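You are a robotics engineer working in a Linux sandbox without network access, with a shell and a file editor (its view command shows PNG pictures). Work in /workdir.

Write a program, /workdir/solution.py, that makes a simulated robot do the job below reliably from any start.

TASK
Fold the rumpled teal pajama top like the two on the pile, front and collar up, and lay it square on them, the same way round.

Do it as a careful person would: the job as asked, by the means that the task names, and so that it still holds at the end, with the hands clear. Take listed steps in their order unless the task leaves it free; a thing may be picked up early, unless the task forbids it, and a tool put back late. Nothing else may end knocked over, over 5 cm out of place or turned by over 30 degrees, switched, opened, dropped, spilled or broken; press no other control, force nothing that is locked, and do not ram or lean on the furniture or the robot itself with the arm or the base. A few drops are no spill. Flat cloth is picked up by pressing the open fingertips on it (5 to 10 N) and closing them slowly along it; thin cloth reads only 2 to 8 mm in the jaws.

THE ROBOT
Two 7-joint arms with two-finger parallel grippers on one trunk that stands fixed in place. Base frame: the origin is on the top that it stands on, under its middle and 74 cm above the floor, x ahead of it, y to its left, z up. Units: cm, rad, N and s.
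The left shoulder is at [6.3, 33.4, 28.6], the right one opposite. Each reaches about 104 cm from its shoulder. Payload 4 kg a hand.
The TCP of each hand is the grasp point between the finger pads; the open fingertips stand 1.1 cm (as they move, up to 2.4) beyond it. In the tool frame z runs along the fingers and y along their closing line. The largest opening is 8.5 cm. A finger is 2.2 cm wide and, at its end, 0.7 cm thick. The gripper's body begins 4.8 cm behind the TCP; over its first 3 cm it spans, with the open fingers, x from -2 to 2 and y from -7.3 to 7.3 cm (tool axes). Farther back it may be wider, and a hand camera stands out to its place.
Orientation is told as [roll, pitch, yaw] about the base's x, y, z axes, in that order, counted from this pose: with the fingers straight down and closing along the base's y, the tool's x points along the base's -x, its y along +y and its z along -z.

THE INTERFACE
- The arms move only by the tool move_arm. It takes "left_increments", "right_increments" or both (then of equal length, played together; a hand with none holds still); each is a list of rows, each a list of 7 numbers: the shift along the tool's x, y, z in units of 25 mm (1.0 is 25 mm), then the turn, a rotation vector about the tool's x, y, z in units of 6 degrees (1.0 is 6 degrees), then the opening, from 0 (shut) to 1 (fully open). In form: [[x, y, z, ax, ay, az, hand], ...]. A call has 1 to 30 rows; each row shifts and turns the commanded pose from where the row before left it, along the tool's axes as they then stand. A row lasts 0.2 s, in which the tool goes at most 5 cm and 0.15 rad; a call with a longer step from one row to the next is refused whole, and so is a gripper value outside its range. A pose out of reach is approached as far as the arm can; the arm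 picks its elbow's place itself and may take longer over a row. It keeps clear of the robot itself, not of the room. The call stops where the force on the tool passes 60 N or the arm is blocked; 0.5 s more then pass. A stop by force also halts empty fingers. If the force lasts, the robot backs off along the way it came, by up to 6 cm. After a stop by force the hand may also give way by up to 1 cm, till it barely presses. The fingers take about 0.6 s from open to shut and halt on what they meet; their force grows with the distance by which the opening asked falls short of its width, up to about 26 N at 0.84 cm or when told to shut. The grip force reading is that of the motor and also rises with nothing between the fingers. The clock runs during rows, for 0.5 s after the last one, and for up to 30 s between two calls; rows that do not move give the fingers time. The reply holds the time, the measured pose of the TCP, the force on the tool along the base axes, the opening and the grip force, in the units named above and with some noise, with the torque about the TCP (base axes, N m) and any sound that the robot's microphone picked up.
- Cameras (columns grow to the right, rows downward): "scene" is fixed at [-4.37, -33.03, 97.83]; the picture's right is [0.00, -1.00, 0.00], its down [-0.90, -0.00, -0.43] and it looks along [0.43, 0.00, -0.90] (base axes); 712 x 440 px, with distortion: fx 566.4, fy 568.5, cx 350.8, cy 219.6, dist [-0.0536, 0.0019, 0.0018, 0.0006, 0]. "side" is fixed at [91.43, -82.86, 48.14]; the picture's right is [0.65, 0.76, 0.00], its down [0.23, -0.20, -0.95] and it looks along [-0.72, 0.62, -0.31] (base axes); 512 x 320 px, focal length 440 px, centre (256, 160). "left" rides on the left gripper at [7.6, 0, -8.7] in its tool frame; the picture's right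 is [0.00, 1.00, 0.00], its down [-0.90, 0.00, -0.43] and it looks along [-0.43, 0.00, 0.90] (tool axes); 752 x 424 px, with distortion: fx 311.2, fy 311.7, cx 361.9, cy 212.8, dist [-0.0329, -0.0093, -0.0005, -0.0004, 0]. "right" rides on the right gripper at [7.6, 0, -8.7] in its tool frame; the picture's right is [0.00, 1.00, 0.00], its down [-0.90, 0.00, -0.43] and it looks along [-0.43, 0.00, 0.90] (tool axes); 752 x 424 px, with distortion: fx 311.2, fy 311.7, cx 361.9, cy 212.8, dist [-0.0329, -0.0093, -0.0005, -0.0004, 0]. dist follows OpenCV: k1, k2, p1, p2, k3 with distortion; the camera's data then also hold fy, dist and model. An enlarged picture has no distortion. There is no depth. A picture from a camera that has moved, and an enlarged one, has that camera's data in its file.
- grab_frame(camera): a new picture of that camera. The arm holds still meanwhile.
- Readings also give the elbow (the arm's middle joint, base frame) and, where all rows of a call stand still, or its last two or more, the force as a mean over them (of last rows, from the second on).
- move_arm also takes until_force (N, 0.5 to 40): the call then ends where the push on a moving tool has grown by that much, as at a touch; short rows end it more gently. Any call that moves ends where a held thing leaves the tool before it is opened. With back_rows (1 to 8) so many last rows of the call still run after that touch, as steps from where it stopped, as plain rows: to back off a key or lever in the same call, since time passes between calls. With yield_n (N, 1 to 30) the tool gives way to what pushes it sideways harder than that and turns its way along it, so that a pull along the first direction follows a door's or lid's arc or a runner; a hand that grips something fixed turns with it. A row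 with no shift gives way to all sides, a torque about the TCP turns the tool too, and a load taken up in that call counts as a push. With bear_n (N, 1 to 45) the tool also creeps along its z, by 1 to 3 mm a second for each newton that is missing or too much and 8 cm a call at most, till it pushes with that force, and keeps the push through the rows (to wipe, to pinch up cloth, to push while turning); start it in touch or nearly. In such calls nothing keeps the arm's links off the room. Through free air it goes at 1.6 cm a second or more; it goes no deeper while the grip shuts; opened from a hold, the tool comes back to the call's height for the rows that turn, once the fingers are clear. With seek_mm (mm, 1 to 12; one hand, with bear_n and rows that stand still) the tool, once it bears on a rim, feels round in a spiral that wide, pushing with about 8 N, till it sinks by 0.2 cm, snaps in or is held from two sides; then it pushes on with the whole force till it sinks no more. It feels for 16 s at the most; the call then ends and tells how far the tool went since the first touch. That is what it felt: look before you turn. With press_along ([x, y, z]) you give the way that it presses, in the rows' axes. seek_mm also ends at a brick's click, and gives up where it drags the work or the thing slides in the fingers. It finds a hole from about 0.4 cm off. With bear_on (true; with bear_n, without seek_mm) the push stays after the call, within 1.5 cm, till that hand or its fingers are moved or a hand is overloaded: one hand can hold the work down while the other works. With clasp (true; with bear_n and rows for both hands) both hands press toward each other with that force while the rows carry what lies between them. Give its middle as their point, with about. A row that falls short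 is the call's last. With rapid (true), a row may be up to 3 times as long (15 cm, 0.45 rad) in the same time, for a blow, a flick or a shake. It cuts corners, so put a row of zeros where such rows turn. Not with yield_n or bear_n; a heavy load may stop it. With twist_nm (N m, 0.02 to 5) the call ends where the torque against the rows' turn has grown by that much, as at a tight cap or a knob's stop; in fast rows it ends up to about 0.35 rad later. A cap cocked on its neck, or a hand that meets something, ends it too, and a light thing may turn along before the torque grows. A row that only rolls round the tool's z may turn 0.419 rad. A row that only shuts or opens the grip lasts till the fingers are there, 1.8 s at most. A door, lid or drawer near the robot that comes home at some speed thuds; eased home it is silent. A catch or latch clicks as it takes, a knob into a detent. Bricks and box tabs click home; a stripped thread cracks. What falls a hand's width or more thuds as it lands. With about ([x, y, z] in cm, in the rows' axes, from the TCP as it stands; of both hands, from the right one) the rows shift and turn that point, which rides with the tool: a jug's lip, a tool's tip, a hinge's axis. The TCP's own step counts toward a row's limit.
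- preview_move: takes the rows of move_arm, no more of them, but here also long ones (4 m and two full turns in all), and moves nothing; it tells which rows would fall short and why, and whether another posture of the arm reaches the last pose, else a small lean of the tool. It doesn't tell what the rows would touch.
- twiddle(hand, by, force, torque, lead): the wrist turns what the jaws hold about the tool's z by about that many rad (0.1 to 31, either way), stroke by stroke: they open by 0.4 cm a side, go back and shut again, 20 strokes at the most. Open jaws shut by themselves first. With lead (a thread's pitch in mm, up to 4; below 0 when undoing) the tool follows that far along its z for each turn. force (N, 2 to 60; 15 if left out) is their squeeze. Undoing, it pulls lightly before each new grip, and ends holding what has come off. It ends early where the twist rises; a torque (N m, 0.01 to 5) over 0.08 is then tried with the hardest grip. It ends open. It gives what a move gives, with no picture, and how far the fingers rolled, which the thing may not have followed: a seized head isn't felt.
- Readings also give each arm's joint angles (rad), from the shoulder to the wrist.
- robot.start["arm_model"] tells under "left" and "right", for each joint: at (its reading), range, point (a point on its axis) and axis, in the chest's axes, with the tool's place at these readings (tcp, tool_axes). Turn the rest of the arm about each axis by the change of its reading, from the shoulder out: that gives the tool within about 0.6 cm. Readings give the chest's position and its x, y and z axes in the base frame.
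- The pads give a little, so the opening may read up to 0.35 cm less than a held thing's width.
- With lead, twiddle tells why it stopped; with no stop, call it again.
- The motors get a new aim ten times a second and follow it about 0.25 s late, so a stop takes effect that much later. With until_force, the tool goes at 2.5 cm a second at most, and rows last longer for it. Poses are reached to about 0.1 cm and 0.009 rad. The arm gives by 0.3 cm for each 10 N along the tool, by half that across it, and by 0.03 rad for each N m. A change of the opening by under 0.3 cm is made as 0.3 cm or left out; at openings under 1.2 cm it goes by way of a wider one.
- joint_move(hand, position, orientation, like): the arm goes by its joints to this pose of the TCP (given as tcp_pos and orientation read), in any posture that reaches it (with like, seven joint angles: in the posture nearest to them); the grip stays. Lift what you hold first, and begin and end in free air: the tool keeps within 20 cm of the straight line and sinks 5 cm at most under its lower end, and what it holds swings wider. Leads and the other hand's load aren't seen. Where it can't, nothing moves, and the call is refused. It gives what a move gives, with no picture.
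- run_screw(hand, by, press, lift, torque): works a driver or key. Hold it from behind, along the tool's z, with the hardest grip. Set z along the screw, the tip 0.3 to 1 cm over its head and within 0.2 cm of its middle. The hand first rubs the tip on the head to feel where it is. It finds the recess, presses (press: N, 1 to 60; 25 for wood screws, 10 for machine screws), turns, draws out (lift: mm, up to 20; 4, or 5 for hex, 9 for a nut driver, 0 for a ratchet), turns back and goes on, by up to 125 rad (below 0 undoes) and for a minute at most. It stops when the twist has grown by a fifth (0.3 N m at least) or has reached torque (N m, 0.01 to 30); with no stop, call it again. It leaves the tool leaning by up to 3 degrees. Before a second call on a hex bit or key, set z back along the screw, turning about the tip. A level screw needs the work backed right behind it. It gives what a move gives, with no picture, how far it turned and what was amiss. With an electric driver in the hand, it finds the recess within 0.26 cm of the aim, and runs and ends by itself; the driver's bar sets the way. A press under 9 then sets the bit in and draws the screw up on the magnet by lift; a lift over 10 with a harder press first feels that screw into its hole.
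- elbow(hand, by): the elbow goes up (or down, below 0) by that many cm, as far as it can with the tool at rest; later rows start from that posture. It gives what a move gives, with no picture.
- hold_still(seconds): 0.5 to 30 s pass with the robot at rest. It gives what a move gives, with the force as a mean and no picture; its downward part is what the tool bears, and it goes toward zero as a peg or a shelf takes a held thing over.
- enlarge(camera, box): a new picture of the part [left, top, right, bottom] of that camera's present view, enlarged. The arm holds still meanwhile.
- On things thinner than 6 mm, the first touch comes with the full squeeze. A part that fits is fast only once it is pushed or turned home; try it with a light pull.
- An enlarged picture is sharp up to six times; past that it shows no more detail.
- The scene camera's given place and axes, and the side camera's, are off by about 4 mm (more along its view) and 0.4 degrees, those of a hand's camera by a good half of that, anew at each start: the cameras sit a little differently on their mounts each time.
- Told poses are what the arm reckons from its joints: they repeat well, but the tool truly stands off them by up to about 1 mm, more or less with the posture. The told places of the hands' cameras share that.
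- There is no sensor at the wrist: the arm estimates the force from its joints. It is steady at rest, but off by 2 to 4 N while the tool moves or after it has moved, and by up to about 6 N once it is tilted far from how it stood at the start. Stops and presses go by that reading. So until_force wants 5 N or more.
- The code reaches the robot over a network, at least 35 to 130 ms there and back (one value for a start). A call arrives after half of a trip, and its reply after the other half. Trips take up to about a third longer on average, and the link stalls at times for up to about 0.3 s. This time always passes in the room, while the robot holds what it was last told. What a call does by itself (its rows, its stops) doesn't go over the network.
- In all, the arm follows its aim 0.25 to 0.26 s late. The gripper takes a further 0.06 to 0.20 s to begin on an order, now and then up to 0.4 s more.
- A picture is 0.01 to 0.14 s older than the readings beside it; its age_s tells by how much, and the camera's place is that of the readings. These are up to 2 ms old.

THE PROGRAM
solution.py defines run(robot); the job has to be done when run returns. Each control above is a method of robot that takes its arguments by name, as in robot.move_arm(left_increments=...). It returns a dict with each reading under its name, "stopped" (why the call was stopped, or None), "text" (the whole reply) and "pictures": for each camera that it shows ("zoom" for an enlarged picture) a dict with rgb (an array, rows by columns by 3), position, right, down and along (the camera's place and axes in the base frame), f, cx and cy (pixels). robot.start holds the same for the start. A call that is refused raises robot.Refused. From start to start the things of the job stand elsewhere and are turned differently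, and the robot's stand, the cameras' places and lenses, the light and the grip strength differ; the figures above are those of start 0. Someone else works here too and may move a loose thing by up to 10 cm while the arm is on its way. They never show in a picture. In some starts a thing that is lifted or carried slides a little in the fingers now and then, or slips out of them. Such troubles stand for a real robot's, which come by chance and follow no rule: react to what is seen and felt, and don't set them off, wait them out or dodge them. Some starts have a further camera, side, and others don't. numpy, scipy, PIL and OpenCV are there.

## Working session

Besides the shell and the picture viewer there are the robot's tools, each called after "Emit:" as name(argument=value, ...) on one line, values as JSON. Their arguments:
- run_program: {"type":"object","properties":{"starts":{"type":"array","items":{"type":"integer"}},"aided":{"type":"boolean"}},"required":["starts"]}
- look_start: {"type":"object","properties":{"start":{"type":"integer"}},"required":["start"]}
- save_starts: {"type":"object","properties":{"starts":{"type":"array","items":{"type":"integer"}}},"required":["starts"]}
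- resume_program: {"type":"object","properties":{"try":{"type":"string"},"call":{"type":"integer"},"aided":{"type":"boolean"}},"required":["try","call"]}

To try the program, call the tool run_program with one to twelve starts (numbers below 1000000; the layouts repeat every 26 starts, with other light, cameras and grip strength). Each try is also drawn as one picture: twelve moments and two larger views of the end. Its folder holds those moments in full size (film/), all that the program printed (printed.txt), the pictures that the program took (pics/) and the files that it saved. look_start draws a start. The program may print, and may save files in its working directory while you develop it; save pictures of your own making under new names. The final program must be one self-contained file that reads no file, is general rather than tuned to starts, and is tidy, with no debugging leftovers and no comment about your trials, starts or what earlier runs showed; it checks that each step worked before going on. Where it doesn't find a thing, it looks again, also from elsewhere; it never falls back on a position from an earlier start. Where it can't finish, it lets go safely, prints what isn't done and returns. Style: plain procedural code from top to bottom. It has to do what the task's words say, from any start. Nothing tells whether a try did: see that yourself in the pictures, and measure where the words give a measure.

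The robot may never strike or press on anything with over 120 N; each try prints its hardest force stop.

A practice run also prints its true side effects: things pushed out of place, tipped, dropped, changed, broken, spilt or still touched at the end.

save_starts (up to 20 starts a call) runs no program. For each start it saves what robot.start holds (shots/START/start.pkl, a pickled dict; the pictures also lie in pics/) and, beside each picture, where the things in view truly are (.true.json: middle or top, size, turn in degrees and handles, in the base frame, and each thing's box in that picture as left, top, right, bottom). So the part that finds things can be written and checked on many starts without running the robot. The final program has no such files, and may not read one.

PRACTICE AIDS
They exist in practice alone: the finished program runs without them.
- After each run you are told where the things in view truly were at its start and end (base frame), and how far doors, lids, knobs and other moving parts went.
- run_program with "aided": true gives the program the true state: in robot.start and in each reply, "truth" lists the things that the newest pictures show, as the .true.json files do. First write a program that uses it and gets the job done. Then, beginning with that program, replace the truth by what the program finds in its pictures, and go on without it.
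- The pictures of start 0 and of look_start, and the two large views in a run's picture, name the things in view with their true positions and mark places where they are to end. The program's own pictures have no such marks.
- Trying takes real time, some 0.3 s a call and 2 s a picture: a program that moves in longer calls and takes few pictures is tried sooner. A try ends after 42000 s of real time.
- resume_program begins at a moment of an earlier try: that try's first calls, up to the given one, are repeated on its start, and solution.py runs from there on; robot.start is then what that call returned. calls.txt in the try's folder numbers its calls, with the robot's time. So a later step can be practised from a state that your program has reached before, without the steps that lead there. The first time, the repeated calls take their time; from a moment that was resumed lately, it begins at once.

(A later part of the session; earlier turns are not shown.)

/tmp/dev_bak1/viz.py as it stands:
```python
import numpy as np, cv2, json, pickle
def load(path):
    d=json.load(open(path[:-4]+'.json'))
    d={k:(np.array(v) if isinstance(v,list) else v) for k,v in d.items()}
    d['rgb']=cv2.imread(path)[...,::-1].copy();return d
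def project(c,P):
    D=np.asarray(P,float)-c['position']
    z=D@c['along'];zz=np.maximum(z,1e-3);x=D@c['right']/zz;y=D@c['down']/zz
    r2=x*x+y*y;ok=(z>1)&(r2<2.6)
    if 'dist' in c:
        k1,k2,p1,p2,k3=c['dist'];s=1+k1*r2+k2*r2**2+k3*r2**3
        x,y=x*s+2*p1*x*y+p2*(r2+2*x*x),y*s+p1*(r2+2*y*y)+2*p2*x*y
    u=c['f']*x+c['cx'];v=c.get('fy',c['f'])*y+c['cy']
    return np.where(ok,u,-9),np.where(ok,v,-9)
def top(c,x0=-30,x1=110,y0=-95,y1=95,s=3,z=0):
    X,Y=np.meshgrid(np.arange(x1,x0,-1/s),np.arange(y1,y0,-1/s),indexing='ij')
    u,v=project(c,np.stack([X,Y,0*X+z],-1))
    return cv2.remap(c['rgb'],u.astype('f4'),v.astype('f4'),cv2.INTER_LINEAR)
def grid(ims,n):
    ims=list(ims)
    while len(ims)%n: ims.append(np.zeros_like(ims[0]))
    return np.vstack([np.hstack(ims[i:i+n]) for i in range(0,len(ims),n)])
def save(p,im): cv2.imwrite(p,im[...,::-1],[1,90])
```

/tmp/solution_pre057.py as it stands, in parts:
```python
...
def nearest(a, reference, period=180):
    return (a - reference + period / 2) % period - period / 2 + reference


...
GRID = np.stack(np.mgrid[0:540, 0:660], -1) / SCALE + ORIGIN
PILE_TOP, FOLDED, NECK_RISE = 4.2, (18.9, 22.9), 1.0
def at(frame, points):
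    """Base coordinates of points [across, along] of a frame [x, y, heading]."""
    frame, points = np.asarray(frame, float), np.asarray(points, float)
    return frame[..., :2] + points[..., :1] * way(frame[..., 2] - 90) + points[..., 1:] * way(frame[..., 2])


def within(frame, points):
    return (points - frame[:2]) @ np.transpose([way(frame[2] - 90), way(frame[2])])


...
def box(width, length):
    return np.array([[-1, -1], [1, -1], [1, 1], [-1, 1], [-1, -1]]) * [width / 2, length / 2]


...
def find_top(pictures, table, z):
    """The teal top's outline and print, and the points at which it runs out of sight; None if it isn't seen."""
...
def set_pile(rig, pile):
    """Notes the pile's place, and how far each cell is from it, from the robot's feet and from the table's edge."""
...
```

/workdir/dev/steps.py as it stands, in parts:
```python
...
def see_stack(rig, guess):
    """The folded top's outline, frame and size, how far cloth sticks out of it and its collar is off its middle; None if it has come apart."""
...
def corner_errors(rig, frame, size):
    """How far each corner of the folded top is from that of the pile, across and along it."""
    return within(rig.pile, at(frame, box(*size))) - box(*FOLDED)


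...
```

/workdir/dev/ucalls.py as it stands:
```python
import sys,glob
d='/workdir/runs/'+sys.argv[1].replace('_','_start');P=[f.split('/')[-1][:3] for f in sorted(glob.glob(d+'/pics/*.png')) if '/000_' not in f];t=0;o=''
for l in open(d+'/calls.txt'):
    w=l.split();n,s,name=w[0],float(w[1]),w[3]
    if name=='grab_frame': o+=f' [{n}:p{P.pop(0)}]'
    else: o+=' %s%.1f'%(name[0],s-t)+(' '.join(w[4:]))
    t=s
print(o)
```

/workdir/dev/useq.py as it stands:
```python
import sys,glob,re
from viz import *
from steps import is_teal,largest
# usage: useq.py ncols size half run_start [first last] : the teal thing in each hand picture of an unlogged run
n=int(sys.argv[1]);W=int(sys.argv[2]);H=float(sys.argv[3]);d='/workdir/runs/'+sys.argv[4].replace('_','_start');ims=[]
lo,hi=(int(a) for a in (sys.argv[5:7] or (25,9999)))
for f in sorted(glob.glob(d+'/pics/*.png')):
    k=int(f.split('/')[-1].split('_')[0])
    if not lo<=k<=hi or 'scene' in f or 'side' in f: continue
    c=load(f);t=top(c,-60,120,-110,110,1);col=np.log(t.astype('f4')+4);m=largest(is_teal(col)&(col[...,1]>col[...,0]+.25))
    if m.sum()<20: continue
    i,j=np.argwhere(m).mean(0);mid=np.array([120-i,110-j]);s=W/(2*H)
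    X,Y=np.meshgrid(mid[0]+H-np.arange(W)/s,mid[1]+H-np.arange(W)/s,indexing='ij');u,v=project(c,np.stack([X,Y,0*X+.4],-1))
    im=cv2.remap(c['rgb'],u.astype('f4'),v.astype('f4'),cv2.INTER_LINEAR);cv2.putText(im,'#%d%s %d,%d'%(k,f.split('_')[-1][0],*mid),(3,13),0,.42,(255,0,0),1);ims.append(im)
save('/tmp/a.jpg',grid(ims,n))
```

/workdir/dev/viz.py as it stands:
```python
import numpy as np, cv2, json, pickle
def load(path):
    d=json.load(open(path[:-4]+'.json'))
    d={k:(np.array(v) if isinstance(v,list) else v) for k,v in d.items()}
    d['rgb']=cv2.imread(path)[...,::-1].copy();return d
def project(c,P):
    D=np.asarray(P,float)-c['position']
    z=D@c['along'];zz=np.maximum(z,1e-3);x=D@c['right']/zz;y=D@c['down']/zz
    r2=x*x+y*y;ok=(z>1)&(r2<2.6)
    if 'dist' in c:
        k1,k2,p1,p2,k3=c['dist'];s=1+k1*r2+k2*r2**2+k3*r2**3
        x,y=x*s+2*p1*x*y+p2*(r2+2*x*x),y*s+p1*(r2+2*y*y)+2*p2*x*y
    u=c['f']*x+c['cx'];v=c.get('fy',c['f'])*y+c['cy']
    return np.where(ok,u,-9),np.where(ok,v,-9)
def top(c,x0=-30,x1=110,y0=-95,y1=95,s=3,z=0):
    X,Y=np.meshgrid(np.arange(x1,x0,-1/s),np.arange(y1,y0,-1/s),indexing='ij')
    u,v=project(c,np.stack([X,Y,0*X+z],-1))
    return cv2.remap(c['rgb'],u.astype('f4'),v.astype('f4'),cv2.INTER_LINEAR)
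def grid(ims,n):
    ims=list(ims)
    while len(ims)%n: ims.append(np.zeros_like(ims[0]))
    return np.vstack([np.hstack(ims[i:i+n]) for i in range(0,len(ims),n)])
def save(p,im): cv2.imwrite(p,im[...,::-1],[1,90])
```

```bash
cd /workdir; sed -n 900,1312p solution.py
```

```text
def work_cost(rig, frame):
    cross, pull = plan_cross(rig, frame)
    return 2 * fold_room(rig, frame[None])[0] + 0.5 * fold_effort(frame) + cross + 0.5 * plan_tow(rig, stack_at(frame, pull))[0]


def plan_work(rig, grips, across):
    """Where to lay the top out by its hem so that it can be folded and towed to the pile; and the cost."""
    def hems(frames):
        return np.column_stack([at(frames, [0, -2.3]), frames[:, 2]])

    def rough(frames):
        flats = hems(frames)
        cost = 2 * fold_room(rig, flats) + np.min([cross_room(rig, flats, pull) for pull in (0, 8, 16)], 0)
        for a, b in (((15, 2), (20, 30)), ((-15, 2), (-20, 30)), ((-7, 41), (7, 41))):
            cost += 0.5 * np.minimum(*(reach(h, at(flats, a)) + reach(OTHER[h], at(flats, b)) for h in HANDS))
        return cost + 0.5 * lay_cost(rig, frames, across, 43) + abs(nearest(frames[:, 2] + 180 - rig.pile[2], 0, 360)) / 150
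    return cheapest(rig, places(rig, (47, 42)), rough, lambda frame: work_cost(rig, hems(frame[None])[0]) + 0.5 * lay_effort(grips, frame, across, 43))


LIFTS, ROUNDS = 80, 8


def locate_pile(rig, pictures):
    """Looks closely at the likeliest places in the pictures until one is the pile."""
    ruled_out = ~rig.table
    for _ in range(3):
        near = spot_pile(pictures, rig.table, ruled_out)
        if check_pile(rig, near):
            return True
        ruled_out = ruled_out | (norm(GRID - near, axis=2) < 18)
    return False


def check_pile(rig, near):
    for shift in (0, 8):
        pile = find_pile(snap(rig, near + shift * way(angle(near) + 90), 45), rig.table, near)
        if pile is not None:
            set_pile(rig, pile)
            return True
    return False


def follow_pile(rig):
    """Looks whether the pile is still in its place, and for its new one if it isn't."""
    return check_pile(rig, rig.pile[:2]) or locate_pile(rig, survey(rig, AHEAD))


def search(rig, z=0.4):
    """Finds the top where it should be, or else anywhere on the table. Notes too if the pile shows in another place."""
    top = look(rig, rig.expected, z)
    for spots in (AHEAD, BEHIND):
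        if top is None:
            glimpse = find_top(survey(rig, spots), rig.table, z)
            top = glimpse and look(rig, glimpse.middle, z)
    if top:
        rig.expected = top.middle
        pile = find_pile(top.picture, rig.table, rig.pile[:2])
        if pile is not None and norm(pile[:2] - rig.pile[:2]) > 2 and sample(top.field, at(pile, line(box(*FOLDED)))).min() > 1:
            check_pile(rig, pile[:2])
    return top


def lay(rig, grips, frame, across, hang, depth):
    """Lifts the cloth by the grips, lets it hang and draws it out on the table so that it trails along the frame."""
    paths, turn = lay_paths({hand: point + into * depth for hand, (point, into) in grips.items()}, frame, across, hang)
    closing = frame[2] + (90 if len(grips) == 1 else 0)
    turns = {hand: nearest(closing - angle(grips[hand][1]), turn) for hand in grips}
    if not pinch(rig, grips, depth, turns):
        return False
    paths = {h: [np.array([*point[:3], rig.pose[h][3] + turns[h] * point[3], 0]) for point in paths[h]] for h in grips}
    done = carry(rig, paths, dict.fromkeys(grips, -way(frame[2])), 3.5 if depth else 0)
    rig.used.append(frame)
    rig.expected = at(frame, [0, 20]) if done else np.mean([rig.pose[hand][:2] for hand in grips], 0)
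    rig.released = [rig.pose[hand][:2] for hand in grips] if done else []
    return done


def corner_grip(rig, top, corner):
    """The grip that closes across the cloth a little way in from a corner, where the fingers have room."""
    into = inward(top, corner)[0]
    points = corner + np.outer(np.arange(2.2, 7, 0.5), into)
    return points[np.argmax(sample(rig.finger_room, points) > 1.2)], way(angle(into) + 90)


def grip_edge(rig, top, start, direction):
    """Where a line from inside the cloth leaves it, or else where the fingers run out of room."""
    points = line([start, edge_along(top, start, direction)], 0.1)
    free = points[sample(rig.finger_room, points) > 0]
    return free[-1] if len(free) else points[-1]


def taking_cost(rig, grips):
    points = np.array([point for point, _ in grips.values()])
    return choose_leans(grip_points(grips), level=True)[1] + 0.7 * shortfall(rig.finger_room, points, 1.5)


def lay_by_hem(rig, top, frame):
    """Lays the top out front down by the two ends of its hem. False if they can't be taken."""
    flip = -1 if shows_print(top, frame, WHALE) else 1
    plans = []
    for hands in (HANDS, HANDS[::-1]):
        sides = dict(zip(hands, (-HEM_GRIP, HEM_GRIP)))
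        grips = {h: (grip_edge(rig, top, at(frame, [a, 9]), -way(frame[2])), way(frame[2])) for h, a in sides.items()}
        taking = taking_cost(rig, grips)
        if taking < 5:
            across = {h: flip * a * 1.02 for h, a in sides.items()}
            cost, place = plan_work(rig, grips, across)
            plans.append((cost + taking, cost, grips, place, across))
    if plans:
        _, cost, grips, place, across = min(plans, key=lambda plan: plan[0])
        rig.good_enough = max(rig.good_enough, cost + 2) + 1
        lay(rig, grips, place, across, 43, bite(rig, 2.3))
    return bool(plans)


def is_fresh(rig, point):
    return all(norm(point - old) > 12 for old in rig.released)


def far_corners(rig, top):
    return [(p, q) for p, q in combinations(corners(top), 2) if norm(p - q) > 40 and (is_fresh(rig, p) or is_fresh(rig, q))]


def sleeve_ends(top, frame):
    p, q = (top.rim[np.argmax(within(frame, top.rim) @ [side, 0.7])] for side in (1, -1))
    return [(p, q)] if norm(p - q) > 27 else []


def lay_by_ends(rig, top, pairs):
    """Stretches the top between the best of the pairs of corners and draws it out. False if none can be taken."""
    options = []
    for pair in pairs:
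        for hands in (HANDS, HANDS[::-1]):
            grips = {hand: corner_grip(rig, top, p) for hand, p in zip(hands, pair)}
            taking = taking_cost(rig, grips)
            if taking < 5:
                options.append((taking - norm(pair[0] - pair[1]) + sum(15 * inward(top, p)[1] - 3 * cuff_likeness(top, p) for p in pair), grips))
    if not options:
        return False
    grips = min(options, key=lambda option: option[0])[1]
    half = min(norm(grips["left"][0] - grips["right"][0]) + 2.5, 44.5) / 2
    shape = np.vstack([line(box(44, 4), 8), line(box(30, 32), 8) + [0, 17], [(0, 12), (0, 22)]])
    sides = [{"left": -s * half, "right": s * half} for s in (1, -1)]
    plans = [(*plan_lay(rig, grips, across, 41, shape, [(-HEM_GRIP, 33), (HEM_GRIP, 33)]), across) for across in sides]
    _, place, across = min(plans, key=lambda plan: plan[0])
    lay(rig, grips, place, across, 41, 0)
    return True


def lay_by_corner(rig, top):
    """Lifts the top by its most pointed corner and trails it out, which untwists it and brings another corner to the far end."""
    options = []
    for corner in corners(top):
        pointed = 0.5 * norm(corner - top.middle) - 25 * inward(top, corner)[1] + 8 * cuff_likeness(top, corner)
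        taking, hand = min((taking_cost(rig, {hand: corner_grip(rig, top, corner)}), hand) for hand in HANDS)
        tried = 12 * (not is_fresh(rig, corner)) + 4 * sum(norm(corner - point) < 7 for point in rig.missed) ** 2
        options.append((taking + max(taking - 2, 0) * 2 + tried - pointed, {hand: corner_grip(rig, top, corner)}))
    grips = min(options, key=lambda option: option[0])[1]
    across = dict.fromkeys(grips, 0)
    shape = np.vstack([line([(-10, 46), (-10, 22), (0, 0), (10, 22), (10, 46), (-10, 46)], 7), [(0, 24), (0, 36)]])
    _, place = plan_lay(rig, grips, across, 53, shape, [(0, -2), (0, 47)])
    lay(rig, grips, place, across, 53, 0)


def free_sleeves(rig, top, frame):
    """Lifts the chest by the sleeves' upper edges, so that their tucked ends drop out, and draws it flat again. False if they can't be taken."""
    ahead, grips = way(frame[2]), []
    for side in (1, -1):
        edge, out = at(frame, SLEEVE_TOP * [side, 1]), way(frame[2] - side * 15)
        on_cloth = np.cumprod(sample(top.field, edge - 2 * out) < 0).sum()
        grips.append((grip_edge(rig, top, edge[max(on_cloth - 7, 0)] - 2 * out, out), -out))
    hands = share(grips)[1]
    cost = taking_cost(rig, dict(zip(hands, grips)))
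    if cost < 2.5 and pinch(rig, dict(zip(hands, grips)), bite(rig, 2.3), dict.fromkeys(hands, 0)):
        paths = {hand: [shifted(rig.pose[hand], b * ahead, z)[:5] for b, z in ((-2, 7), (-6, 13), (-1, 6), (2, 1))] for hand in hands}
        carry(rig, paths, {hand: way(frame[2] - side * 30) for hand, side in zip(hands, (1, -1))})
    return cost < 2.5


def spread_out(rig):
    """Works the top until it lies flat, front down and with room to be folded. Its outline and frame, or None."""
    hem_lays = stretches = tugs = 0
    while True:
        top = search(rig)
        if top is None:
            return None
        hem = None if hem_lays and area(top.mask) < 900 else find_hem(top)
        flat = None if hem is None else flat_frame(top, hem)
        placed = flat is not None and not shows_print(top, flat, WHALE) and work_cost(rig, flat) < rig.good_enough
        if placed and shorter_sleeve(top, flat) > (18 if tugs else 20):
            return top, flat
        if rig.lifts_left <= 0:
            return None
        rig.lifts_left -= 1
        chest = find_chest(top) if hem is None else hem
        if chest is None and not hem_lays:
            hem = find_hem(top, half=True)
        opening_up = stretches == 0 or stretches < 3 and area(top.mask) > 780
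        if placed and tugs < 3 and rig.misses < 2 and free_sleeves(rig, top, flat):
            tugs += 1
        elif placed and shorter_sleeve(top, flat) > 18:
            return top, flat
        elif hem is not None and rig.misses < 2 and hem_lays < 3 and lay_by_hem(rig, top, hem):
            hem_lays, tugs = hem_lays + (not rig.misses), 0
        elif chest is not None and rig.misses < 4 and stretches < 5 and lay_by_ends(rig, top, sleeve_ends(top, chest)):
            hem_lays, stretches = 0, stretches + (not rig.misses)
        elif opening_up and rig.misses < 3 and lay_by_ends(rig, top, far_corners(rig, top)):
            hem_lays, stretches = 0, stretches + (not rig.misses)
        else:
            lay_by_corner(rig, top)
            hem_lays = stretches = 0


def turn_over(rig, grips, ends, turns, heights, onward, depth, pull=0):
    """Takes two edges, draws them back by `pull` and brings them over in arcs to their ends [x, y, z]."""
    hands = share(grips, [ends])[1]
    if not pinch(rig, dict(zip(hands, grips)), depth, dict(zip(hands, turns))):
        return False
    paths = {}
    for hand, end, turn, height in zip(hands, ends, turns, heights):
        start = shifted(rig.pose[hand], -pull * onward, min(pull, 1.5))
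        paths[hand] = [shifted(rig.pose[hand], -onward, 1)[:5], start[:5]] if pull else []
        paths[hand] += [np.array([*(start[:2] + (end[:2] - start[:2]) * (1 - np.cos(t)) / 2),
                                  start[2] + (end[2] - start[2]) * t / np.pi + height * np.sin(t), start[3] + turn * t / np.pi, 0])
                        for t in np.linspace(0, np.pi, 8)[1:]]
    return carry(rig, paths, dict.fromkeys(hands, onward))


def fold_side(rig, top, frame, side):
    """Folds one side and its sleeve over the back, by the hem's corner and the sleeve's end."""
    over = -side * way(frame[2] - 90)
    depth = bite(rig, 2.3)
    hem = grip_edge(rig, top, at(frame, [side * 12, 2.2]), -over)
    cuff = grip_edge(rig, top, at(frame, [side * 12, 28.7]), -over)
    most = np.clip(12 * (side * within(frame, cuff)[0] - 19.5), 0, 20)
    slant = np.clip(nearest(angle(inward(top, cuff, 2.3)[0]) - angle(over), 0, 360), -most, most)
    into = way(angle(over) + slant)
    (hem_a, hem_b), (cuff_a, cuff_b) = within(frame, np.array([hem + depth * over, cuff + depth * into])) * [side, 1]
    ends = [(2 * FOLD_LINE - hem_a, hem_b, 1.4), (max(2 * FOLD_LINE + 1 - cuff_a, -2.5), cuff_b, 1.5)]
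    ends = [np.array([*at(frame, [side * a, b]), z]) for a, b, z in ends]
    return turn_over(rig, [(hem, over), (cuff, into)], ends, (0, -2 * slant), (3.5, 0.6 * (cuff_a - FOLD_LINE) + 1), over, depth)


def fold_across(rig, top, frame, pull):
    """Brings the collar end over the hem, so that the front faces up."""
    back, depth = -way(frame[2]), bite(rig, 4)
    edges = [grip_edge(rig, top, at(frame, [a, 35]), -back) for a in (-COLLAR_GRIP, COLLAR_GRIP)]
    ends = [np.array([*at(frame, [a, 2 * CROSS_LINE + pull + depth - b]), 1.8]) for a, b in within(frame, np.array(edges))]
    return turn_over(rig, [(edge, back) for edge in edges], ends, (0, 0), (14.5, 14.5), back, depth, pull)


def side_edge(side, folded):
    return line([(side * FOLD_LINE, 38), (side * FOLD_LINE, 1)] if side in folded else [(side * 15.9, 20), (side * 15.4, 1)])


def fold(rig, top, frame):
    """Makes the three folds, checking each. The frame of the folded top, or None."""
    folded, rig.misses = [], 0
    while rig.misses < 5:
        if len(folded) == 2:
            pull = plan_cross(rig, frame)[1]
            fold_across(rig, top, frame, pull)
            if not rig.misses:
                return stack_at(frame, pull)
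        else:
            side = -1 if folded else 1
            fold_side(rig, top, frame, side)
            folded += [] if rig.misses else [side]
        top = look(rig, at(frame, [0, 21]), 0.6)
        if top is None:
            return None
        rig.expected = top.middle
        edges = [side_edge(side, folded) for side in (1, -1) if folded != [side]]
        frame = fit(top.field, np.vstack(edges + [line([(-8, 0), (8, 0)]), COLLAR]), frame)
        if max(misfit(top.field, side_edge(side, folded), frame) for side in (1, -1)) > 1.7:
            return None
    rig.avoided.append(frame)
    rig.misses = rig.good_enough = 0
    return None


def see_stack(rig, guess):
    """The folded top's outline, frame and size, how far cloth sticks out of it and its collar is off its middle; None if it has come apart."""
    z = 1.2 + support(rig, guess[:2])
    top = look(rig, guess[:2], z, 45)
    if top is None:
        return None
    rig.expected = top.middle
    shape = line(box(1, 1), 0.05)
    fits = [fit_box(top, [*top.middle, guess[2] + turn], FOLDED) for turn in (0, -25, 25)]
    frame, size = min(fits, key=lambda found: misfit(top.field, shape * found[1], found[0]))
    frame[:2], size[1] = at(frame, [0, NECK_RISE / 2]), size[1] + NECK_RISE
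    sticking_out = (abs(within(frame, top.rim)) - size / 2).max()
    shifts = [(a, b + size[1] / 2 - 42.5) for a in np.arange(-3, 3.1, 0.25) for b in np.arange(-1.5, 1.6, 0.25)]
    collar = min(shifts, key=lambda shift: misfit(top.field, COLLAR + shift, frame))[0]
    if np.all(abs(size - FOLDED) < 2.8) and sticking_out < 2 and shows_print(top, frame, range(-6, -1)):
        return SimpleNamespace(top=top, frame=frame, size=size, sticking_out=sticking_out, collar=collar)
    return None


def smooth(rig, hand):
    """Smooths the top on the pile: the fingers touch it along its middle and spread a little."""
    yaw = finger_yaw(hand, rig.pile, way(rig.pile[2] + 90))
    points = [np.array([*at(rig.pile, [0, b]), PILE_TOP + 0.8, yaw, 3]) for b in (-6.5, 0, 6.5)]
    poses = [np.array([*point, *choose_leans({hand: point}, level=True)[0][hand]]) for point in points]
    poses = [shifted(pose, rise=1.1 * np.sin(np.radians(norm(pose[5:])))) for pose in poses]
    touch = ((5, 3), (5, 3), (1.5, 3), (0, 3), (0, 3), (0, 6), (0, 6), (5, 6))
    if swing(rig, hand, shifted(poses[0], rise=HOVER)):
        play(rig, {hand: [shifted(pose, rise=rise, gap=gap) for pose in poses for rise, gap in touch]})
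        play(rig, {hand: [shifted(rig.pose[hand], rise=7)]})


def tow(rig, stack, hand, edge, route):
    """Tows the folded top by the middle of one edge along a route, holding that edge high where it climbs the pile. Its likely frame."""
    lead, depth = stack.frame + [0, 0, edge], min(bite(rig, 2.3 if edge == 180 else 4.5), 5.5)
    balance = 0.55 + 0.2 * np.clip(stack.collar, -1.5, 1.5) if edge == 180 else 0.6 * np.sign(edge)
    hitch = np.array([balance, AXLE + half_extent(stack.size, edge) - depth + 1.6])
    both_halves = 0.5 if edge != 180 and rig.misses < 2 else 0
    grip = (edge_along(stack.top, at(lead, [hitch[0], 5]), way(lead[2])), -way(lead[2]))
    if not pinch(rig, {hand: grip}, depth, {hand: route[:, 2].max() + route[:, 2].min() - 2 * route[0, 2]}, both_halves):
        return stack.frame
    yaw = rig.pose[hand][3] - route[0, 2]
    poses = line(route * [1, 1, 0.3], 2.5) / [1, 1, 0.3]
    points = at(poses, hitch)
    heights = np.interp(sample(rig.off_pile, points), [2.5, 6], [PILE_TOP + 1.5, 2.5])
    ground, onward = support(rig, at(route[-1], [0, AXLE])), way(route[-1, 2])
    lowering = [(0, 2)]
    if ground:
        lowering = [(3.5, CLIMB), (1, 5), (0, 2)]
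        left, rim = norm(points - points[-1], axis=1), 2 * half_extent(FOLDED, edge) - 1
        heights = np.maximum(heights, np.interp(left, [8, rim - 4, rim, rim + 5], [ground + CLIMB, 14, 12, 2.5]))[left > 4.5]
    path = [np.array([*point, z, yaw + pose[2], 0]) for point, z, pose in zip(points, heights, poses)]
    path += [np.array([*(points[-1] - short * onward), ground + z, yaw + route[-1, 2], 0]) for short, z in lowering]
    if carry(rig, {hand: path}, {hand: onward}, 0) and ground:
        smooth(rig, hand)
        return rig.pile
    heading = rig.pose[hand][3] - yaw
    return np.array([*(rig.pose[hand][:2] - (hitch[1] - AXLE + 1) * way(heading)), heading - edge])


def corner_errors(rig, frame, size):
    """How far each corner of the folded top is from that of the pile, across and along it."""
    return within(rig.pile, at(frame, box(*size))) - box(*FOLDED)


def square_up(rig, stack):
    """Pulls the edge that falls shortest of the pile's out to it, gripping off its middle to turn the top as well."""
    errors, sides, pulls = corner_errors(rig, stack.frame, FOLDED), np.diff(box(*stack.size), axis=0), []
    for k, normal in enumerate(np.array([(0, -1), (1, 0), (0, 1), (-1, 0)])):
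        first, last = -errors[k:k + 2] @ normal
        part = np.clip(0.25 * (last - first) / max(first + last, 0.1), -0.2, 0.2)
        pulls.append(((first + last) / 2 + part * (last - first), at(stack.frame, part * sides[k]), at(stack.frame, normal) - stack.frame[:2]))
    amount, start, out = max(pulls, key=lambda pull: pull[0])
    grip = (edge_along(stack.top, start, out), -out)
    hand = min(HANDS, key=lambda h: choose_leans(grip_points({h: grip}), level=True)[1])
    if pinch(rig, {hand: grip}, bite(rig, 2.5), {hand: 0}):
        carry(rig, {hand: [shifted(rig.pose[hand], out * (amount + extra), 1.2)[:5] for extra in (1.2, 0.3)]}, {hand: out}, 0)


def bring_to_pile(rig, frame):
    """Tows the folded top onto the pile. True if it then lies there neat and square, with a margin while many lifts are left."""
    pulls, margin = 0, 0.3 if rig.lifts_left > 0.7 * LIFTS else 0
    for _ in range(9):
        if sample(rig.off_pile, at(frame, line(box(*FOLDED), 3))).min() > 0 and not support(rig, frame[:2]):
            follow_pile(rig)
        stack = see_stack(rig, frame)
        if stack is None:
            return False
        frame, error = stack.frame, abs(corner_errors(rig, stack.frame, stack.size)).max()
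        if error > 5:
            _, hand, edge, route = plan_tow(rig, frame)
            frame = tow(rig, stack, hand, edge, route)
        elif error > 2.2 and pulls < 3:
            square_up(rig, stack)
            pulls += 1
        else:
            return max(error, *abs(stack.size - FOLDED), abs(stack.collar)) < 2.5 - margin and stack.sticking_out < 1.5 - margin
    return False


def do_job(rig):
    """Returns what isn't done, or None."""
    pictures = []
    for spots in (AHEAD, BEHIND, AHEAD):
        pictures += survey(rig, spots)
        rig.table = find_table(pictures)
        if locate_pile(rig, pictures):
            break
    else:
        return "the pile was not found, so the top is not folded"
    glimpse = find_top(pictures, rig.table, 2)
    rig.expected = glimpse.middle if glimpse else rig.pile[:2]
    for _ in range(ROUNDS):
        flat = spread_out(rig)
        if flat is None:
            return "the top could not be spread out, so it is not folded"
        frame = fold(rig, *flat)
        if frame is not None and bring_to_pile(rig, frame):
            return None
    return "the top does not lie neatly folded on the pile"


def run(robot):
    rig = SimpleNamespace(robot=robot, reply=robot.start, misses=0, missed=[], lifts_left=LIFTS, released=[], used=[], avoided=[], good_enough=4,
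                          pose={hand: read_pose(robot.start, hand, robot.start[hand + "_finger_gap"]) for hand in HANDS})
    try:
        undone = do_job(rig)
    except robot.Refused as refusal:
        undone = f"the robot refused a move ({refusal}), so the top is not on the pile"
        for hand in HANDS:
            let_go(rig, [hand])
    print("Not done: " + undone if undone else "The top lies folded on the pile.")
```

Emit:
run_program(starts=[130,131,133,134])

```text
start 130: the program ran to its end; ended at 640 s after 204 calls; force stops 0; side effects: none; picture: runs/057_start130/film.png
truly, at the start (base frame, cm): teal pajama top middle [30.4, -25.7, 2.2], its own corners (two of the hem, then the upper outer ends) [[31.8, -31.1, 0.3], [29.9, -25.2, 0.2], [37.1, -23.6, 0.1], [18.3, -28.0, 0.2]], the middle of its top edge [27.8, -20.6, 0.2], 22% lying open; folded pajama top middle [57.7, -26.4, 3.1], turned 1.0 degrees; folded pajama top middle [57.6, -25.6, 1.0], turned -1.0 degrees
truly, at the end (base frame, cm): teal pajama top middle [57.2, -27.4, 5.3], its own corners (two of the hem, then the upper outer ends) [[52.4, -23.5, 4.9], [60.5, -20.6, 5.0], [58.0, -27.4, 4.7], [54.1, -21.4, 4.8]], the middle of its top edge [57.2, -14.9, 4.4], 32% lying open; folded pajama top middle [57.7, -26.4, 3.1], turned 1.0 degrees; folded pajama top middle [57.6, -25.6, 1.0], turned -1.0 degrees
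The top lies folded on the pile.

start 131: the program ran to its end; ended at 327 s after 108 calls; force stops 0; side effects: none; picture: runs/057_start131/film.png
truly, at the start (base frame, cm): teal pajama top middle [66.9, -50.0, 2.2], its own corners (two of the hem, then the upper outer ends) [[71.5, -53.2, 0.3], [66.2, -50.0, 0.2], [70.7, -44.1, 0.1], [59.1, -59.6, 0.2]], the middle of its top edge [61.6, -47.8, 0.2], 22% lying open
truly, at the end (base frame, cm): teal pajama top middle [85.6, -32.7, 5.5], its own corners (two of the hem, then the upper outer ends) [[80.0, -28.6, 4.9], [83.0, -24.4, 5.1], [94.5, -28.5, 4.1], [84.0, -39.8, 5.7]], the middle of its top edge [75.5, -23.3, 4.4], 33% lying open; folded pajama top middle [84.2, -30.8, 3.1], turned 46.0 degrees; folded pajama top middle [83.6, -30.4, 1.0], turned 44.0 degrees
The top lies folded on the pile.

start 133: the program ran to its end; ended at 1980 s after 590 calls; force stops 0; side effects: none; picture: runs/057_start133/film.png
truly, at the start (base frame, cm): teal pajama top middle [53.3, -49.8, 2.2], its own corners (two of the hem, then the upper outer ends) [[58.3, -52.1, 0.3], [52.6, -49.9, 0.2], [55.8, -43.3, 0.1], [47.5, -60.7, 0.2]], the middle of its top edge [47.6, -48.7, 0.2], 22% lying open
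truly, at the end (base frame, cm): teal pajama top middle [81.6, -34.9, 5.3], its own corners (two of the hem, then the upper outer ends) [[72.9, -31.7, 5.1], [77.8, -24.9, 5.5], [87.1, -30.9, 5.9], [80.2, -30.2, 5.8]], the middle of its top edge [75.2, -25.9, 4.4], 28% lying open; folded pajama top middle [80.7, -34.4, 3.1], turned 46.0 degrees; folded pajama top middle [80.0, -34.0, 1.0], turned 44.0 degrees
The top lies folded on the pile.

start 134: the program ran to its end; ended at 527 s after 163 calls; force stops 0; side effects: none; picture: runs/057_start134/film.png
truly, at the start (base frame, cm): teal pajama top middle [46.1, 0.5, 2.2], its own corners (two of the hem, then the upper outer ends) [[50.5, 3.8, 0.3], [45.8, -0.2, 0.2], [41.5, 5.8, 0.1], [52.9, -9.8, 0.2]], the middle of its top edge [42.4, -4.0, 0.2], 22% lying open; folded pajama top middle [56.4, 27.7, 3.1], turned 91.0 degrees; folded pajama top middle [55.6, 27.6, 1.0], turned 89.0 degrees
truly, at the end (base frame, cm): teal pajama top middle [57.6, 27.9, 5.4], its own corners (two of the hem, then the upper outer ends) [[50.8, 25.1, 4.8], [51.4, 29.9, 5.0], [56.9, 32.8, 5.0], [54.8, 23.3, 5.1]], the middle of its top edge [45.1, 28.8, 4.3], 29% lying open; folded pajama top middle [56.4, 27.7, 3.1], turned 91.0 degrees; folded pajama top middle [55.6, 27.6, 1.0], turned 89.0 degrees
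The top lies folded on the pile.
```

```bash
cd /workdir/dev; python3 fin.py 4 057; cp /tmp/a.jpg /tmp/b.jpg; cat ust.py; cat fin.py
```

```text
import sys,glob,pickle
import viz
from steps import *
import steps
np.set_printoptions(suppress=True,linewidth=200,precision=1)
# usage: ust.py run_start pic[:heading] ... : the stack fit in pictures of an unlogged run
ims=[]
for a in sys.argv[1:]:
    if '_' in a:
        d='/workdir/runs/'+a.replace('_','_start');T,F=pickle.load(open('worlds.pkl','rb'))[{9:0,16:10,19:14,12:4,20:4,17:15}.get(int(a.split('_')[1])%26,int(a.split('_')[1])%26) if int(a.split('_')[1])%26 not in (3,7,8,11,13,18,21,22) else 1]
        rig=SimpleNamespace(table=T,robot=SimpleNamespace(say=print,pile=None));set_pile(rig,F);continue
    k,_,h=a.partition(':');f=sorted(glob.glob(d+'/pics/*.png'))[-1] if k=='last' else glob.glob(d+'/pics/%03d_*.png'%int(k))[0];c=viz.load(f)
    t=find_top([c],T,2);steps.look=lambda rig,target,z,height:find_top([c],T,z);z=1.2+support(rig,t.middle)
    r=see_stack(rig,np.array([*t.middle,float(h or F[2])]));print(a,r is not None,r and corner_errors(rig,r[1],r[2])[:4].ravel())
    W,H,mid=400,20,t.middle;s=W/(2*H);X,Y=np.meshgrid(mid[0]+H-np.arange(W)/s,mid[1]+H-np.arange(W)/s,indexing='ij');u,v=viz.project(c,np.stack([X,Y,0*X+z],-1))
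    im=cv2.remap(c['rgb'],u.astype('f4'),v.astype('f4'),cv2.INTER_CUBIC);px=lambda P:np.round((mid+H-P)[:,::-1]*s).astype('i4')
    cv2.polylines(im,[px(at(F,box(*FOLDED)))],True,(255,0,0));cv2.putText(im,d.split('start')[1]+' '+a,(3,15),0,.5,(255,0,0),2)
    if r: cv2.polylines(im,[px(at(r[1],box(*r[2])))],True,(0,0,255))
    ims.append(im)
viz.save('/tmp/a.jpg',viz.grid(ims,4))
import sys,glob,re,pickle
import viz
from steps import *
# the last hand picture of each run, from above, with the pile's outline
W=pickle.load(open('worlds.pkl','rb'));ims=[];N=int(sys.argv[1]);S=1600//N
for g in sys.argv[2:]:
  for d in sorted(glob.glob('/workdir/runs/'+(g.replace('_','_start') if '_' in g else g+'_start*')),key=lambda d:int(d.split('start')[1])):
    if 'lies folded' not in open(d+'/printed.txt').read(): continue
    P=sorted(glob.glob(d+'/pics/*.png'),key=lambda f:int(f.split('/')[-1].split('_')[0]));c=viz.load(P[-1])
    t=viz.top(c,-60,120,-110,110,1,5.4);col=np.log(t.astype('f4')+4);m=largest(is_teal(col)&(col[...,1]>col[...,0]+.35));i,j=np.argwhere(m).mean(0);mid=np.array([120-i,110-j])
    H=17;s=S/(2*H);X,Y=np.meshgrid(mid[0]+H-np.arange(S)/s,mid[1]+H-np.arange(S)/s,indexing='ij');u,v=viz.project(c,np.stack([X,Y,0*X+5.4],-1))
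    im=cv2.remap(c['rgb'],u.astype('f4'),v.astype('f4'),cv2.INTER_CUBIC);cv2.putText(im,d.split('start')[1],(3,15),0,.5,(255,0,0),2);ims.append(im)
viz.save('/tmp/a.jpg',viz.grid(ims,N))
```

View /tmp/b.jpg

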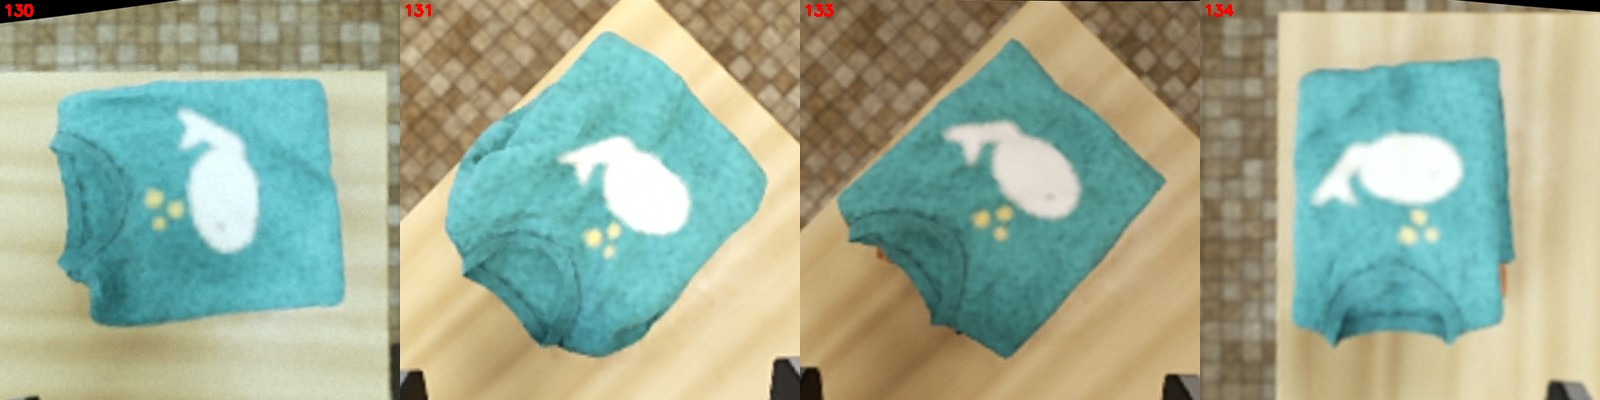

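View /workdir/runs/057_start131/film.png

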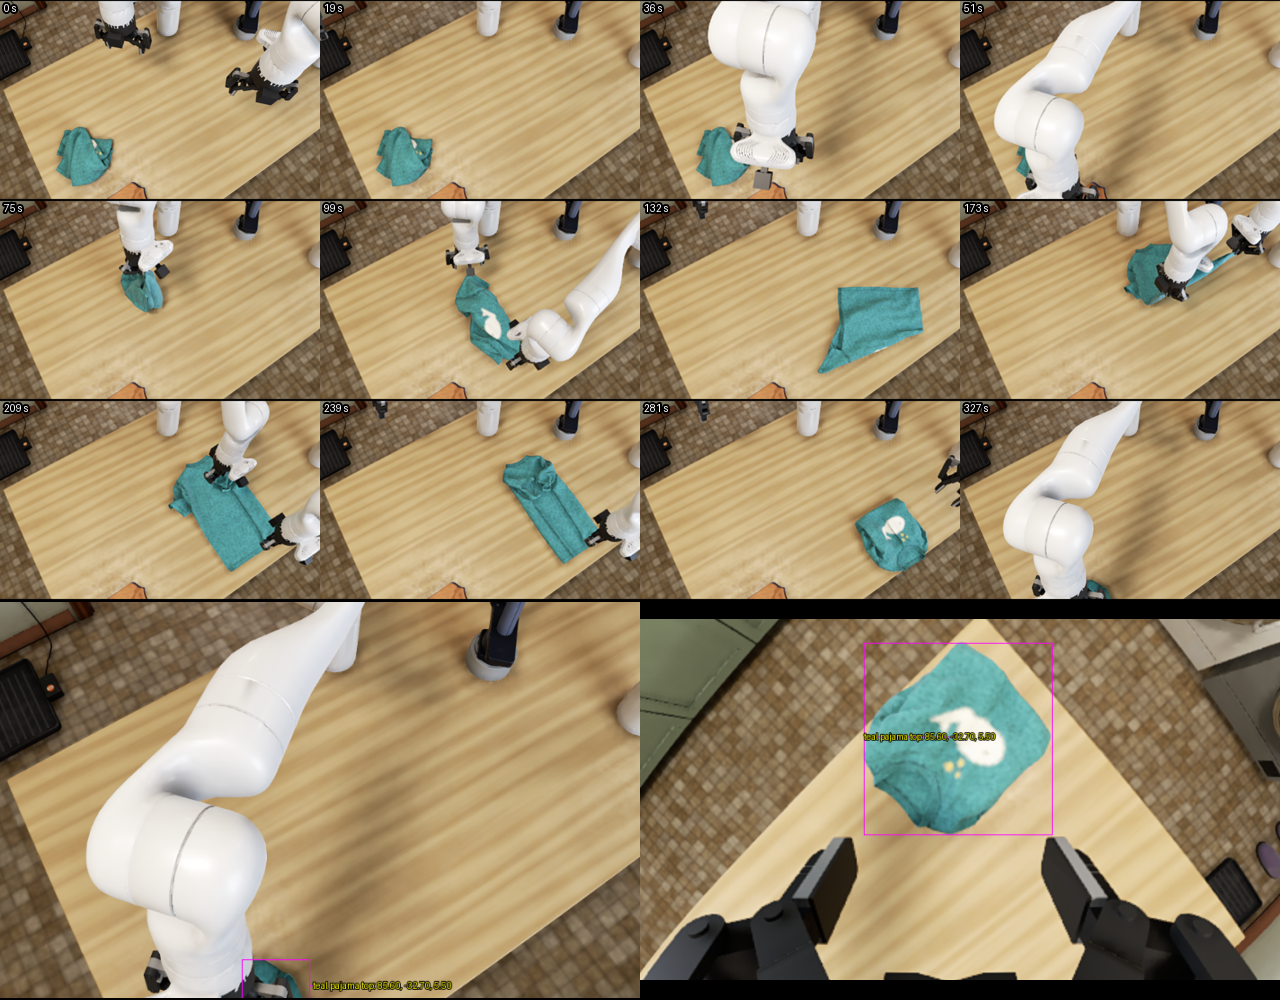

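```bash
cd /workdir/dev; cat > fst.py <<'E'
import sys,glob,re,pickle
import viz
from steps import *
import steps
np.set_printoptions(suppress=True,linewidth=200,precision=1)
# usage: fst.py run_start:x:y:heading ... : the end stack against the true pile
ims=[]
for a in sys.argv[1:]:
    n,x,y,h=a.split(':');F=np.array([x,y,h],float);d='/workdir/runs/'+n.replace('_','_start')
    T=norm(GRID-F[:2],axis=2)<30
    rig=SimpleNamespace(table=T,robot=SimpleNamespace(say=lambda *a:0,pile=None));set_pile(rig,F)
    f=sorted(glob.glob(d+'/pics/*.png'),key=lambda f:int(f.split('/')[-1].split('_')[0]))[-1];c=viz.load(f)
    steps.look=lambda rig,target,z,height:find_top([c],T,z);z=5.4
    r=see_stack(rig,F.copy())
    print(n,r and 'size %s corner err %s out %.1f collar %.1f turn %.1f'%(r.size,corner_errors(rig,r.frame,r.size)[:4].ravel(),r.sticking_out,r.collar,nearest(r.frame[2]-F[2],0,360)), r and 'beyond pile edges %s'%np.concatenate([within(F,r.top.rim).max(0)-np.array(FOLDED)/2,-within(F,r.top.rim).min(0)-np.array(FOLDED)/2]))
    W,H=400,17;s=W/(2*H);B,A=np.meshgrid(H-np.arange(W)/s,-H+np.arange(W)/s,indexing='ij');P=at(F,np.stack([A,B],-1));u,v=viz.project(c,np.dstack([P,0*A+z]))
    im=cv2.remap(c['rgb'],u.astype('f4'),v.astype('f4'),cv2.INTER_CUBIC);px=lambda Q:np.round((Q*[1,-1]+H)*s).astype('i4')
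    cv2.polylines(im,[px(box(*FOLDED))],True,(255,0,0));cv2.putText(im,n,(3,15),0,.5,(255,0,0),2)
    ims.append(im)
viz.save('/tmp/a.jpg',viz.grid(ims,4))
E
python3 fst.py 057_130:57.7:-26.4:91 057_131:84.2:-30.8:136 057_133:80.7:-34.4:136 057_134:56.4:27.7:181; ls ../runs/057_start131
```

```text
057_130 size [20.  24.1] corner err [-0.  -0.7  1.   0.7 -0.6  1.9 -1.7  0.5] out 0.3 collar 0.8 turn 4.0 beyond pile edges [0.5 1.2 1.5 0.7]
057_131 size [20.1 24.4] corner err [-0.8 -1.1  0.4 -1.4  0.7  0.2 -0.5  0.4] out 1.0 collar 0.2 turn -0.6 beyond pile edges [1.6 0.  1.1 1.6]
057_133 size [19.1 22. ] corner err [ 0.6  0.2  0.7  0.6  0.2 -0.3  0.1 -0.8] out 0.8 collar 2.2 turn 1.3 beyond pile edges [ 1.1 -0.5 -0.1 -0.1]
057_134 size [17.9 23.8] corner err [ 1.2 -0.3  0.2 -0.4  0.4  0.4  1.4  0.6] out 0.5 collar 0.8 turn -0.4 beyond pile edges [ 0.7  0.3 -0.8  0.7]
calls.txt
film
film.png
pics
printed.txt
solution.py
```

View /tmp/a.jpg

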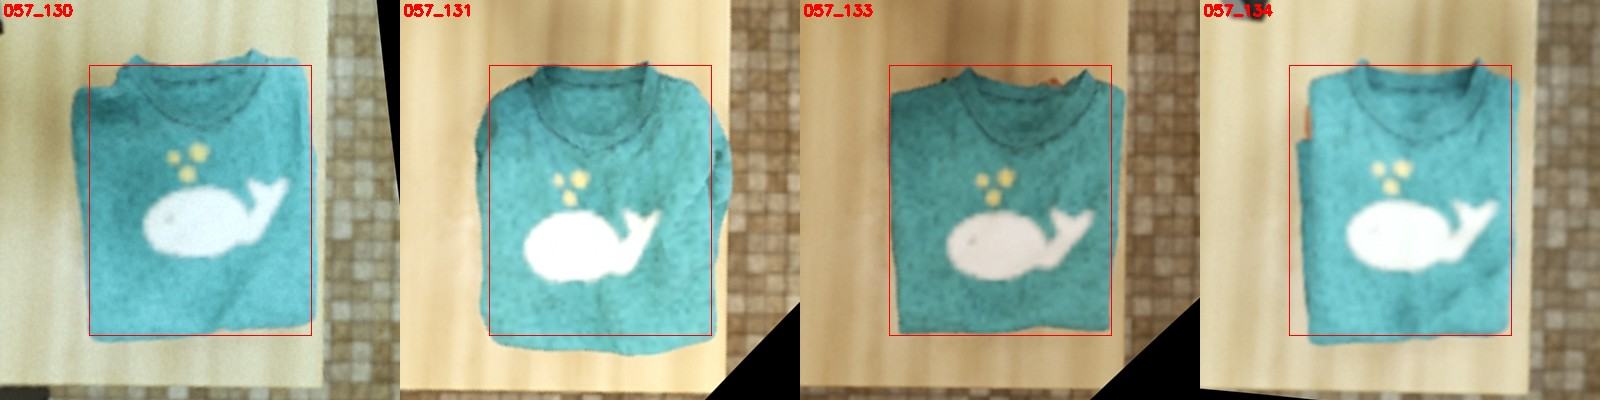

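```bash
cd /workdir/dev; python3 useq.py 11 150 38 057_133; python3 ucalls.py 057_133 | tail -30
```

```text
 j8.1 j7.6 j0.9 m0.9 [5:p007] j3.4 m1.0 [8:p011] j2.8 m0.9 [11:p014] j4.2 j0.8 m1.0 [15:p019] j3.5 m0.9 [18:p023] j2.8 m1.0 [21:p026] j4.2 j3.5 j3.0 m0.9 [26:p033] j2.8 m1.0 [29:p036] j7.5 m2.5 m1.5 m6.7 m4.6 j9.4 m1.3 [37:p047] j12.4 j4.8 m1.7 m1.5 m7.4 m4.8 j4.7 j3.0 m1.4 [47:p061] j6.2 j6.3 m1.4 [51:p067] j21.1 j4.0 m2.0 m1.7 m7.5 m3.6 j6.3 j3.4 m1.3 [61:p080] j2.3 m1.0 [64:p083] j5.6 j5.8 m1.8 m1.4 m3.5 j3.9 j5.0 m1.4 [73:p094] j6.0 j2.3 m1.4 [77:p099] j2.9 j5.5 m1.8 m0.9 m3.5 j5.1 j3.9 m1.4 [86:p110] j2.6 j2.8 m1.8 m1.5 m4.8 m1.3 j4.5 j4.9 m1.4 [96:p121] j3.3 m1.0 [99:p125] j5.4 m1.8 m0.9 m6.6 m4.4 j5.1 m7.6 m1.0 j3.3 m1.2 [110:p138] j1.2 m1.0 [113:p141] j7.5 m1.8 m1.0 m6.6 m5.5 j2.9 m1.4 [121:p150] j3.1 m0.9 [124:p154] j7.4 j5.9 m1.8 m1.5 m7.4 m4.3 j5.3 j5.7 m1.3 [134:p165] j12.6 j1.9 j5.9 m4.2 j6.8 j2.9 m1.0 [142:p179] j12.8 j1.9 j5.9 m5.0 j6.4 j3.0 m0.9 [150:p192] j7.0 j5.3 m1.7 m1.6 m7.4 m4.3 j5.1 j4.1 m1.4 [160:p203] j11.7 j7.6 m1.8 m0.9 m2.4 j6.6 j3.1 m1.4 [169:p213] j13.6 j6.6 m1.7 m1.5 m1.6 j6.6 j3.5 m1.4 [178:p223] j4.9 j5.1 m1.8 m1.9 m7.3 m5.1 j2.9 m1.4 [187:p233] j6.3 j2.3 m0.9 [191:p237] j8.2 j5.8 m1.7 m1.7 m7.4 m3.5 j5.6 j4.5 m1.4 [201:p248] j4.5 m1.8 m1.5 m6.7 m4.7 j3.0 m1.3 [209:p257] j7.6 j5.3 m1.8 m1.6 m7.4 m4.3 j5.4 j5.8 m1.4 [219:p268] j3.3 m1.7 [222:p271] j11.3 j5.0 m1.8 m1.4 m6.7 m4.0 j4.6 j3.1 m1.4 [232:p282] j6.4 j6.5 m1.4 [236:p287] j20.1 j6.0 m1.8 m1.5 m6.8 m4.2 j6.6 j3.6 m1.3 [246:p298] j4.3 j2.4 m1.8 m1.0 m3.6 j2.7 j4.0 m1.4 [255:p307] j6.1 j2.8 m1.4 [259:p311] j3.8 j7.7 m1.8 m1.0 m3.6 j3.9 j3.8 m1.3 [268:p321] j3.4 j5.1 m1.8 m1.0 m3.5 j4.9 j4.2 m1.4 [277:p331] j4.9 j4.9 m1.4 m1.7 m1.0 m1.6 m1.4 j4.2 j4.9 m1.4 [288:p343] j4.7 j5.3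 m1.4 m1.8 m1.5 m5.6 m1.2 j5.6 j5.3 m1.3 [299:p356] j4.0 j5.3 m1.4 [303:p360] j4.4 j4.0 m1.8 m0.9 m6.6 m5.2 j5.3 m7.7 m1.0 j3.3 m1.2 [315:p373] j1.4 m1.0 [318:p376] j7.7 m1.8 m1.6 m6.6 m6.4 j3.0 m1.4 [326:p384] j10.8 j5.4 m1.8 m1.6 m7.6 m4.7 j4.6 j3.3 m1.4 [336:p395] j6.3 j6.8 m1.3 [340:p399] j20.0 j6.4 m1.7 m1.0 m2.3 j6.1 j2.8 m1.4 [349:p409] j18.7 j5.7 m1.7 m1.7 m1.7 j5.2 j2.9 m1.5 [358:p419] j8.3 j5.0 m1.8 m1.5 m6.8 m4.1 j4.2 j3.6 m1.4 [368:p429] j6.7 j4.2 m1.3 [372:p433] j17.4 j5.6 m1.8 m0.9 m2.4 j5.6 j3.4 m1.6 [381:p443] j5.7 j4.8 m1.8 m1.5 m6.8 m4.2 j3.0 m1.4 [390:p452] j6.3 j1.9 m1.0 [394:p456] j10.6 j5.5 m1.8 m1.4 m7.4 m3.4 j4.5 j5.0 m2.2 [404:p467] j3.8 j4.8 m1.4 [408:p471] j4.9 j3.2 m1.0 [412:p475] j17.9 j6.4 m1.8 m0.9 m1.7 j6.5 j2.9 m1.4 [421:p485] j16.3 j6.0 m2.5 m1.0 m2.3 j6.7 j2.9 m1.6 [430:p494] j3.9 m1.8 m1.5 m7.3 m4.7 j2.8 m1.4 [438:p503] j10.8 j7.1 m1.8 m1.8 m7.6 m4.3 j5.0 j2.9 m1.4 [448:p513] j2.6 m0.9 [451:p516] j6.5 j4.0 m1.8 m1.4 m7.5 m4.3 j5.1 j6.1 m1.4 [461:p527] j7.2 j6.4 m1.8 m1.5 m6.8 m4.3 j5.2 j5.7 m1.4 [471:p537] j4.2 j5.2 m1.3 [475:p541] j3.3 j4.7 m1.8 m1.0 m6.8 m5.9 j2.4 j2.9 m1.5 [485:p551] j2.5 m1.0 [488:p555] j9.8 j5.9 m1.8 m1.5 m7.5 m4.4 j4.6 j4.2 m1.4 [498:p565] j3.8 m1.0 [501:p568] j7.8 j6.2 m1.8 m1.5 m7.4 m4.7 j5.2 j4.5 m1.4 [511:p579] j21.6 j7.1 m1.8 m1.0 m6.8 m3.7 j8.7 j3.8 m1.3 [521:p589] j4.4 j2.7 m1.7 m1.0 m4.4 j2.9 j4.0 m1.3 [530:p598] j7.0 j2.9 m1.4 [534:p602] j3.9 j7.9 m1.8 m1.4 m3.7 j4.0 j3.7 m1.4 [543:p612] j3.5 j4.9 m1.8 m0.9 m3.6 j4.9 j4.2 m1.4 [552:p621] j5.0 j5.1 m1.4 m1.8 m1.7 m6.2 m1.5 j5.3 j5.0 m1.3 [563:p633] j4.0 j6.0 m1.4 [567:p637] j4.1 j4.1 m1.8 m0.9 m6.7 m5.6 j5.1 m7.4 m1.0 j3.3 m1.3 [579:p650]
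```

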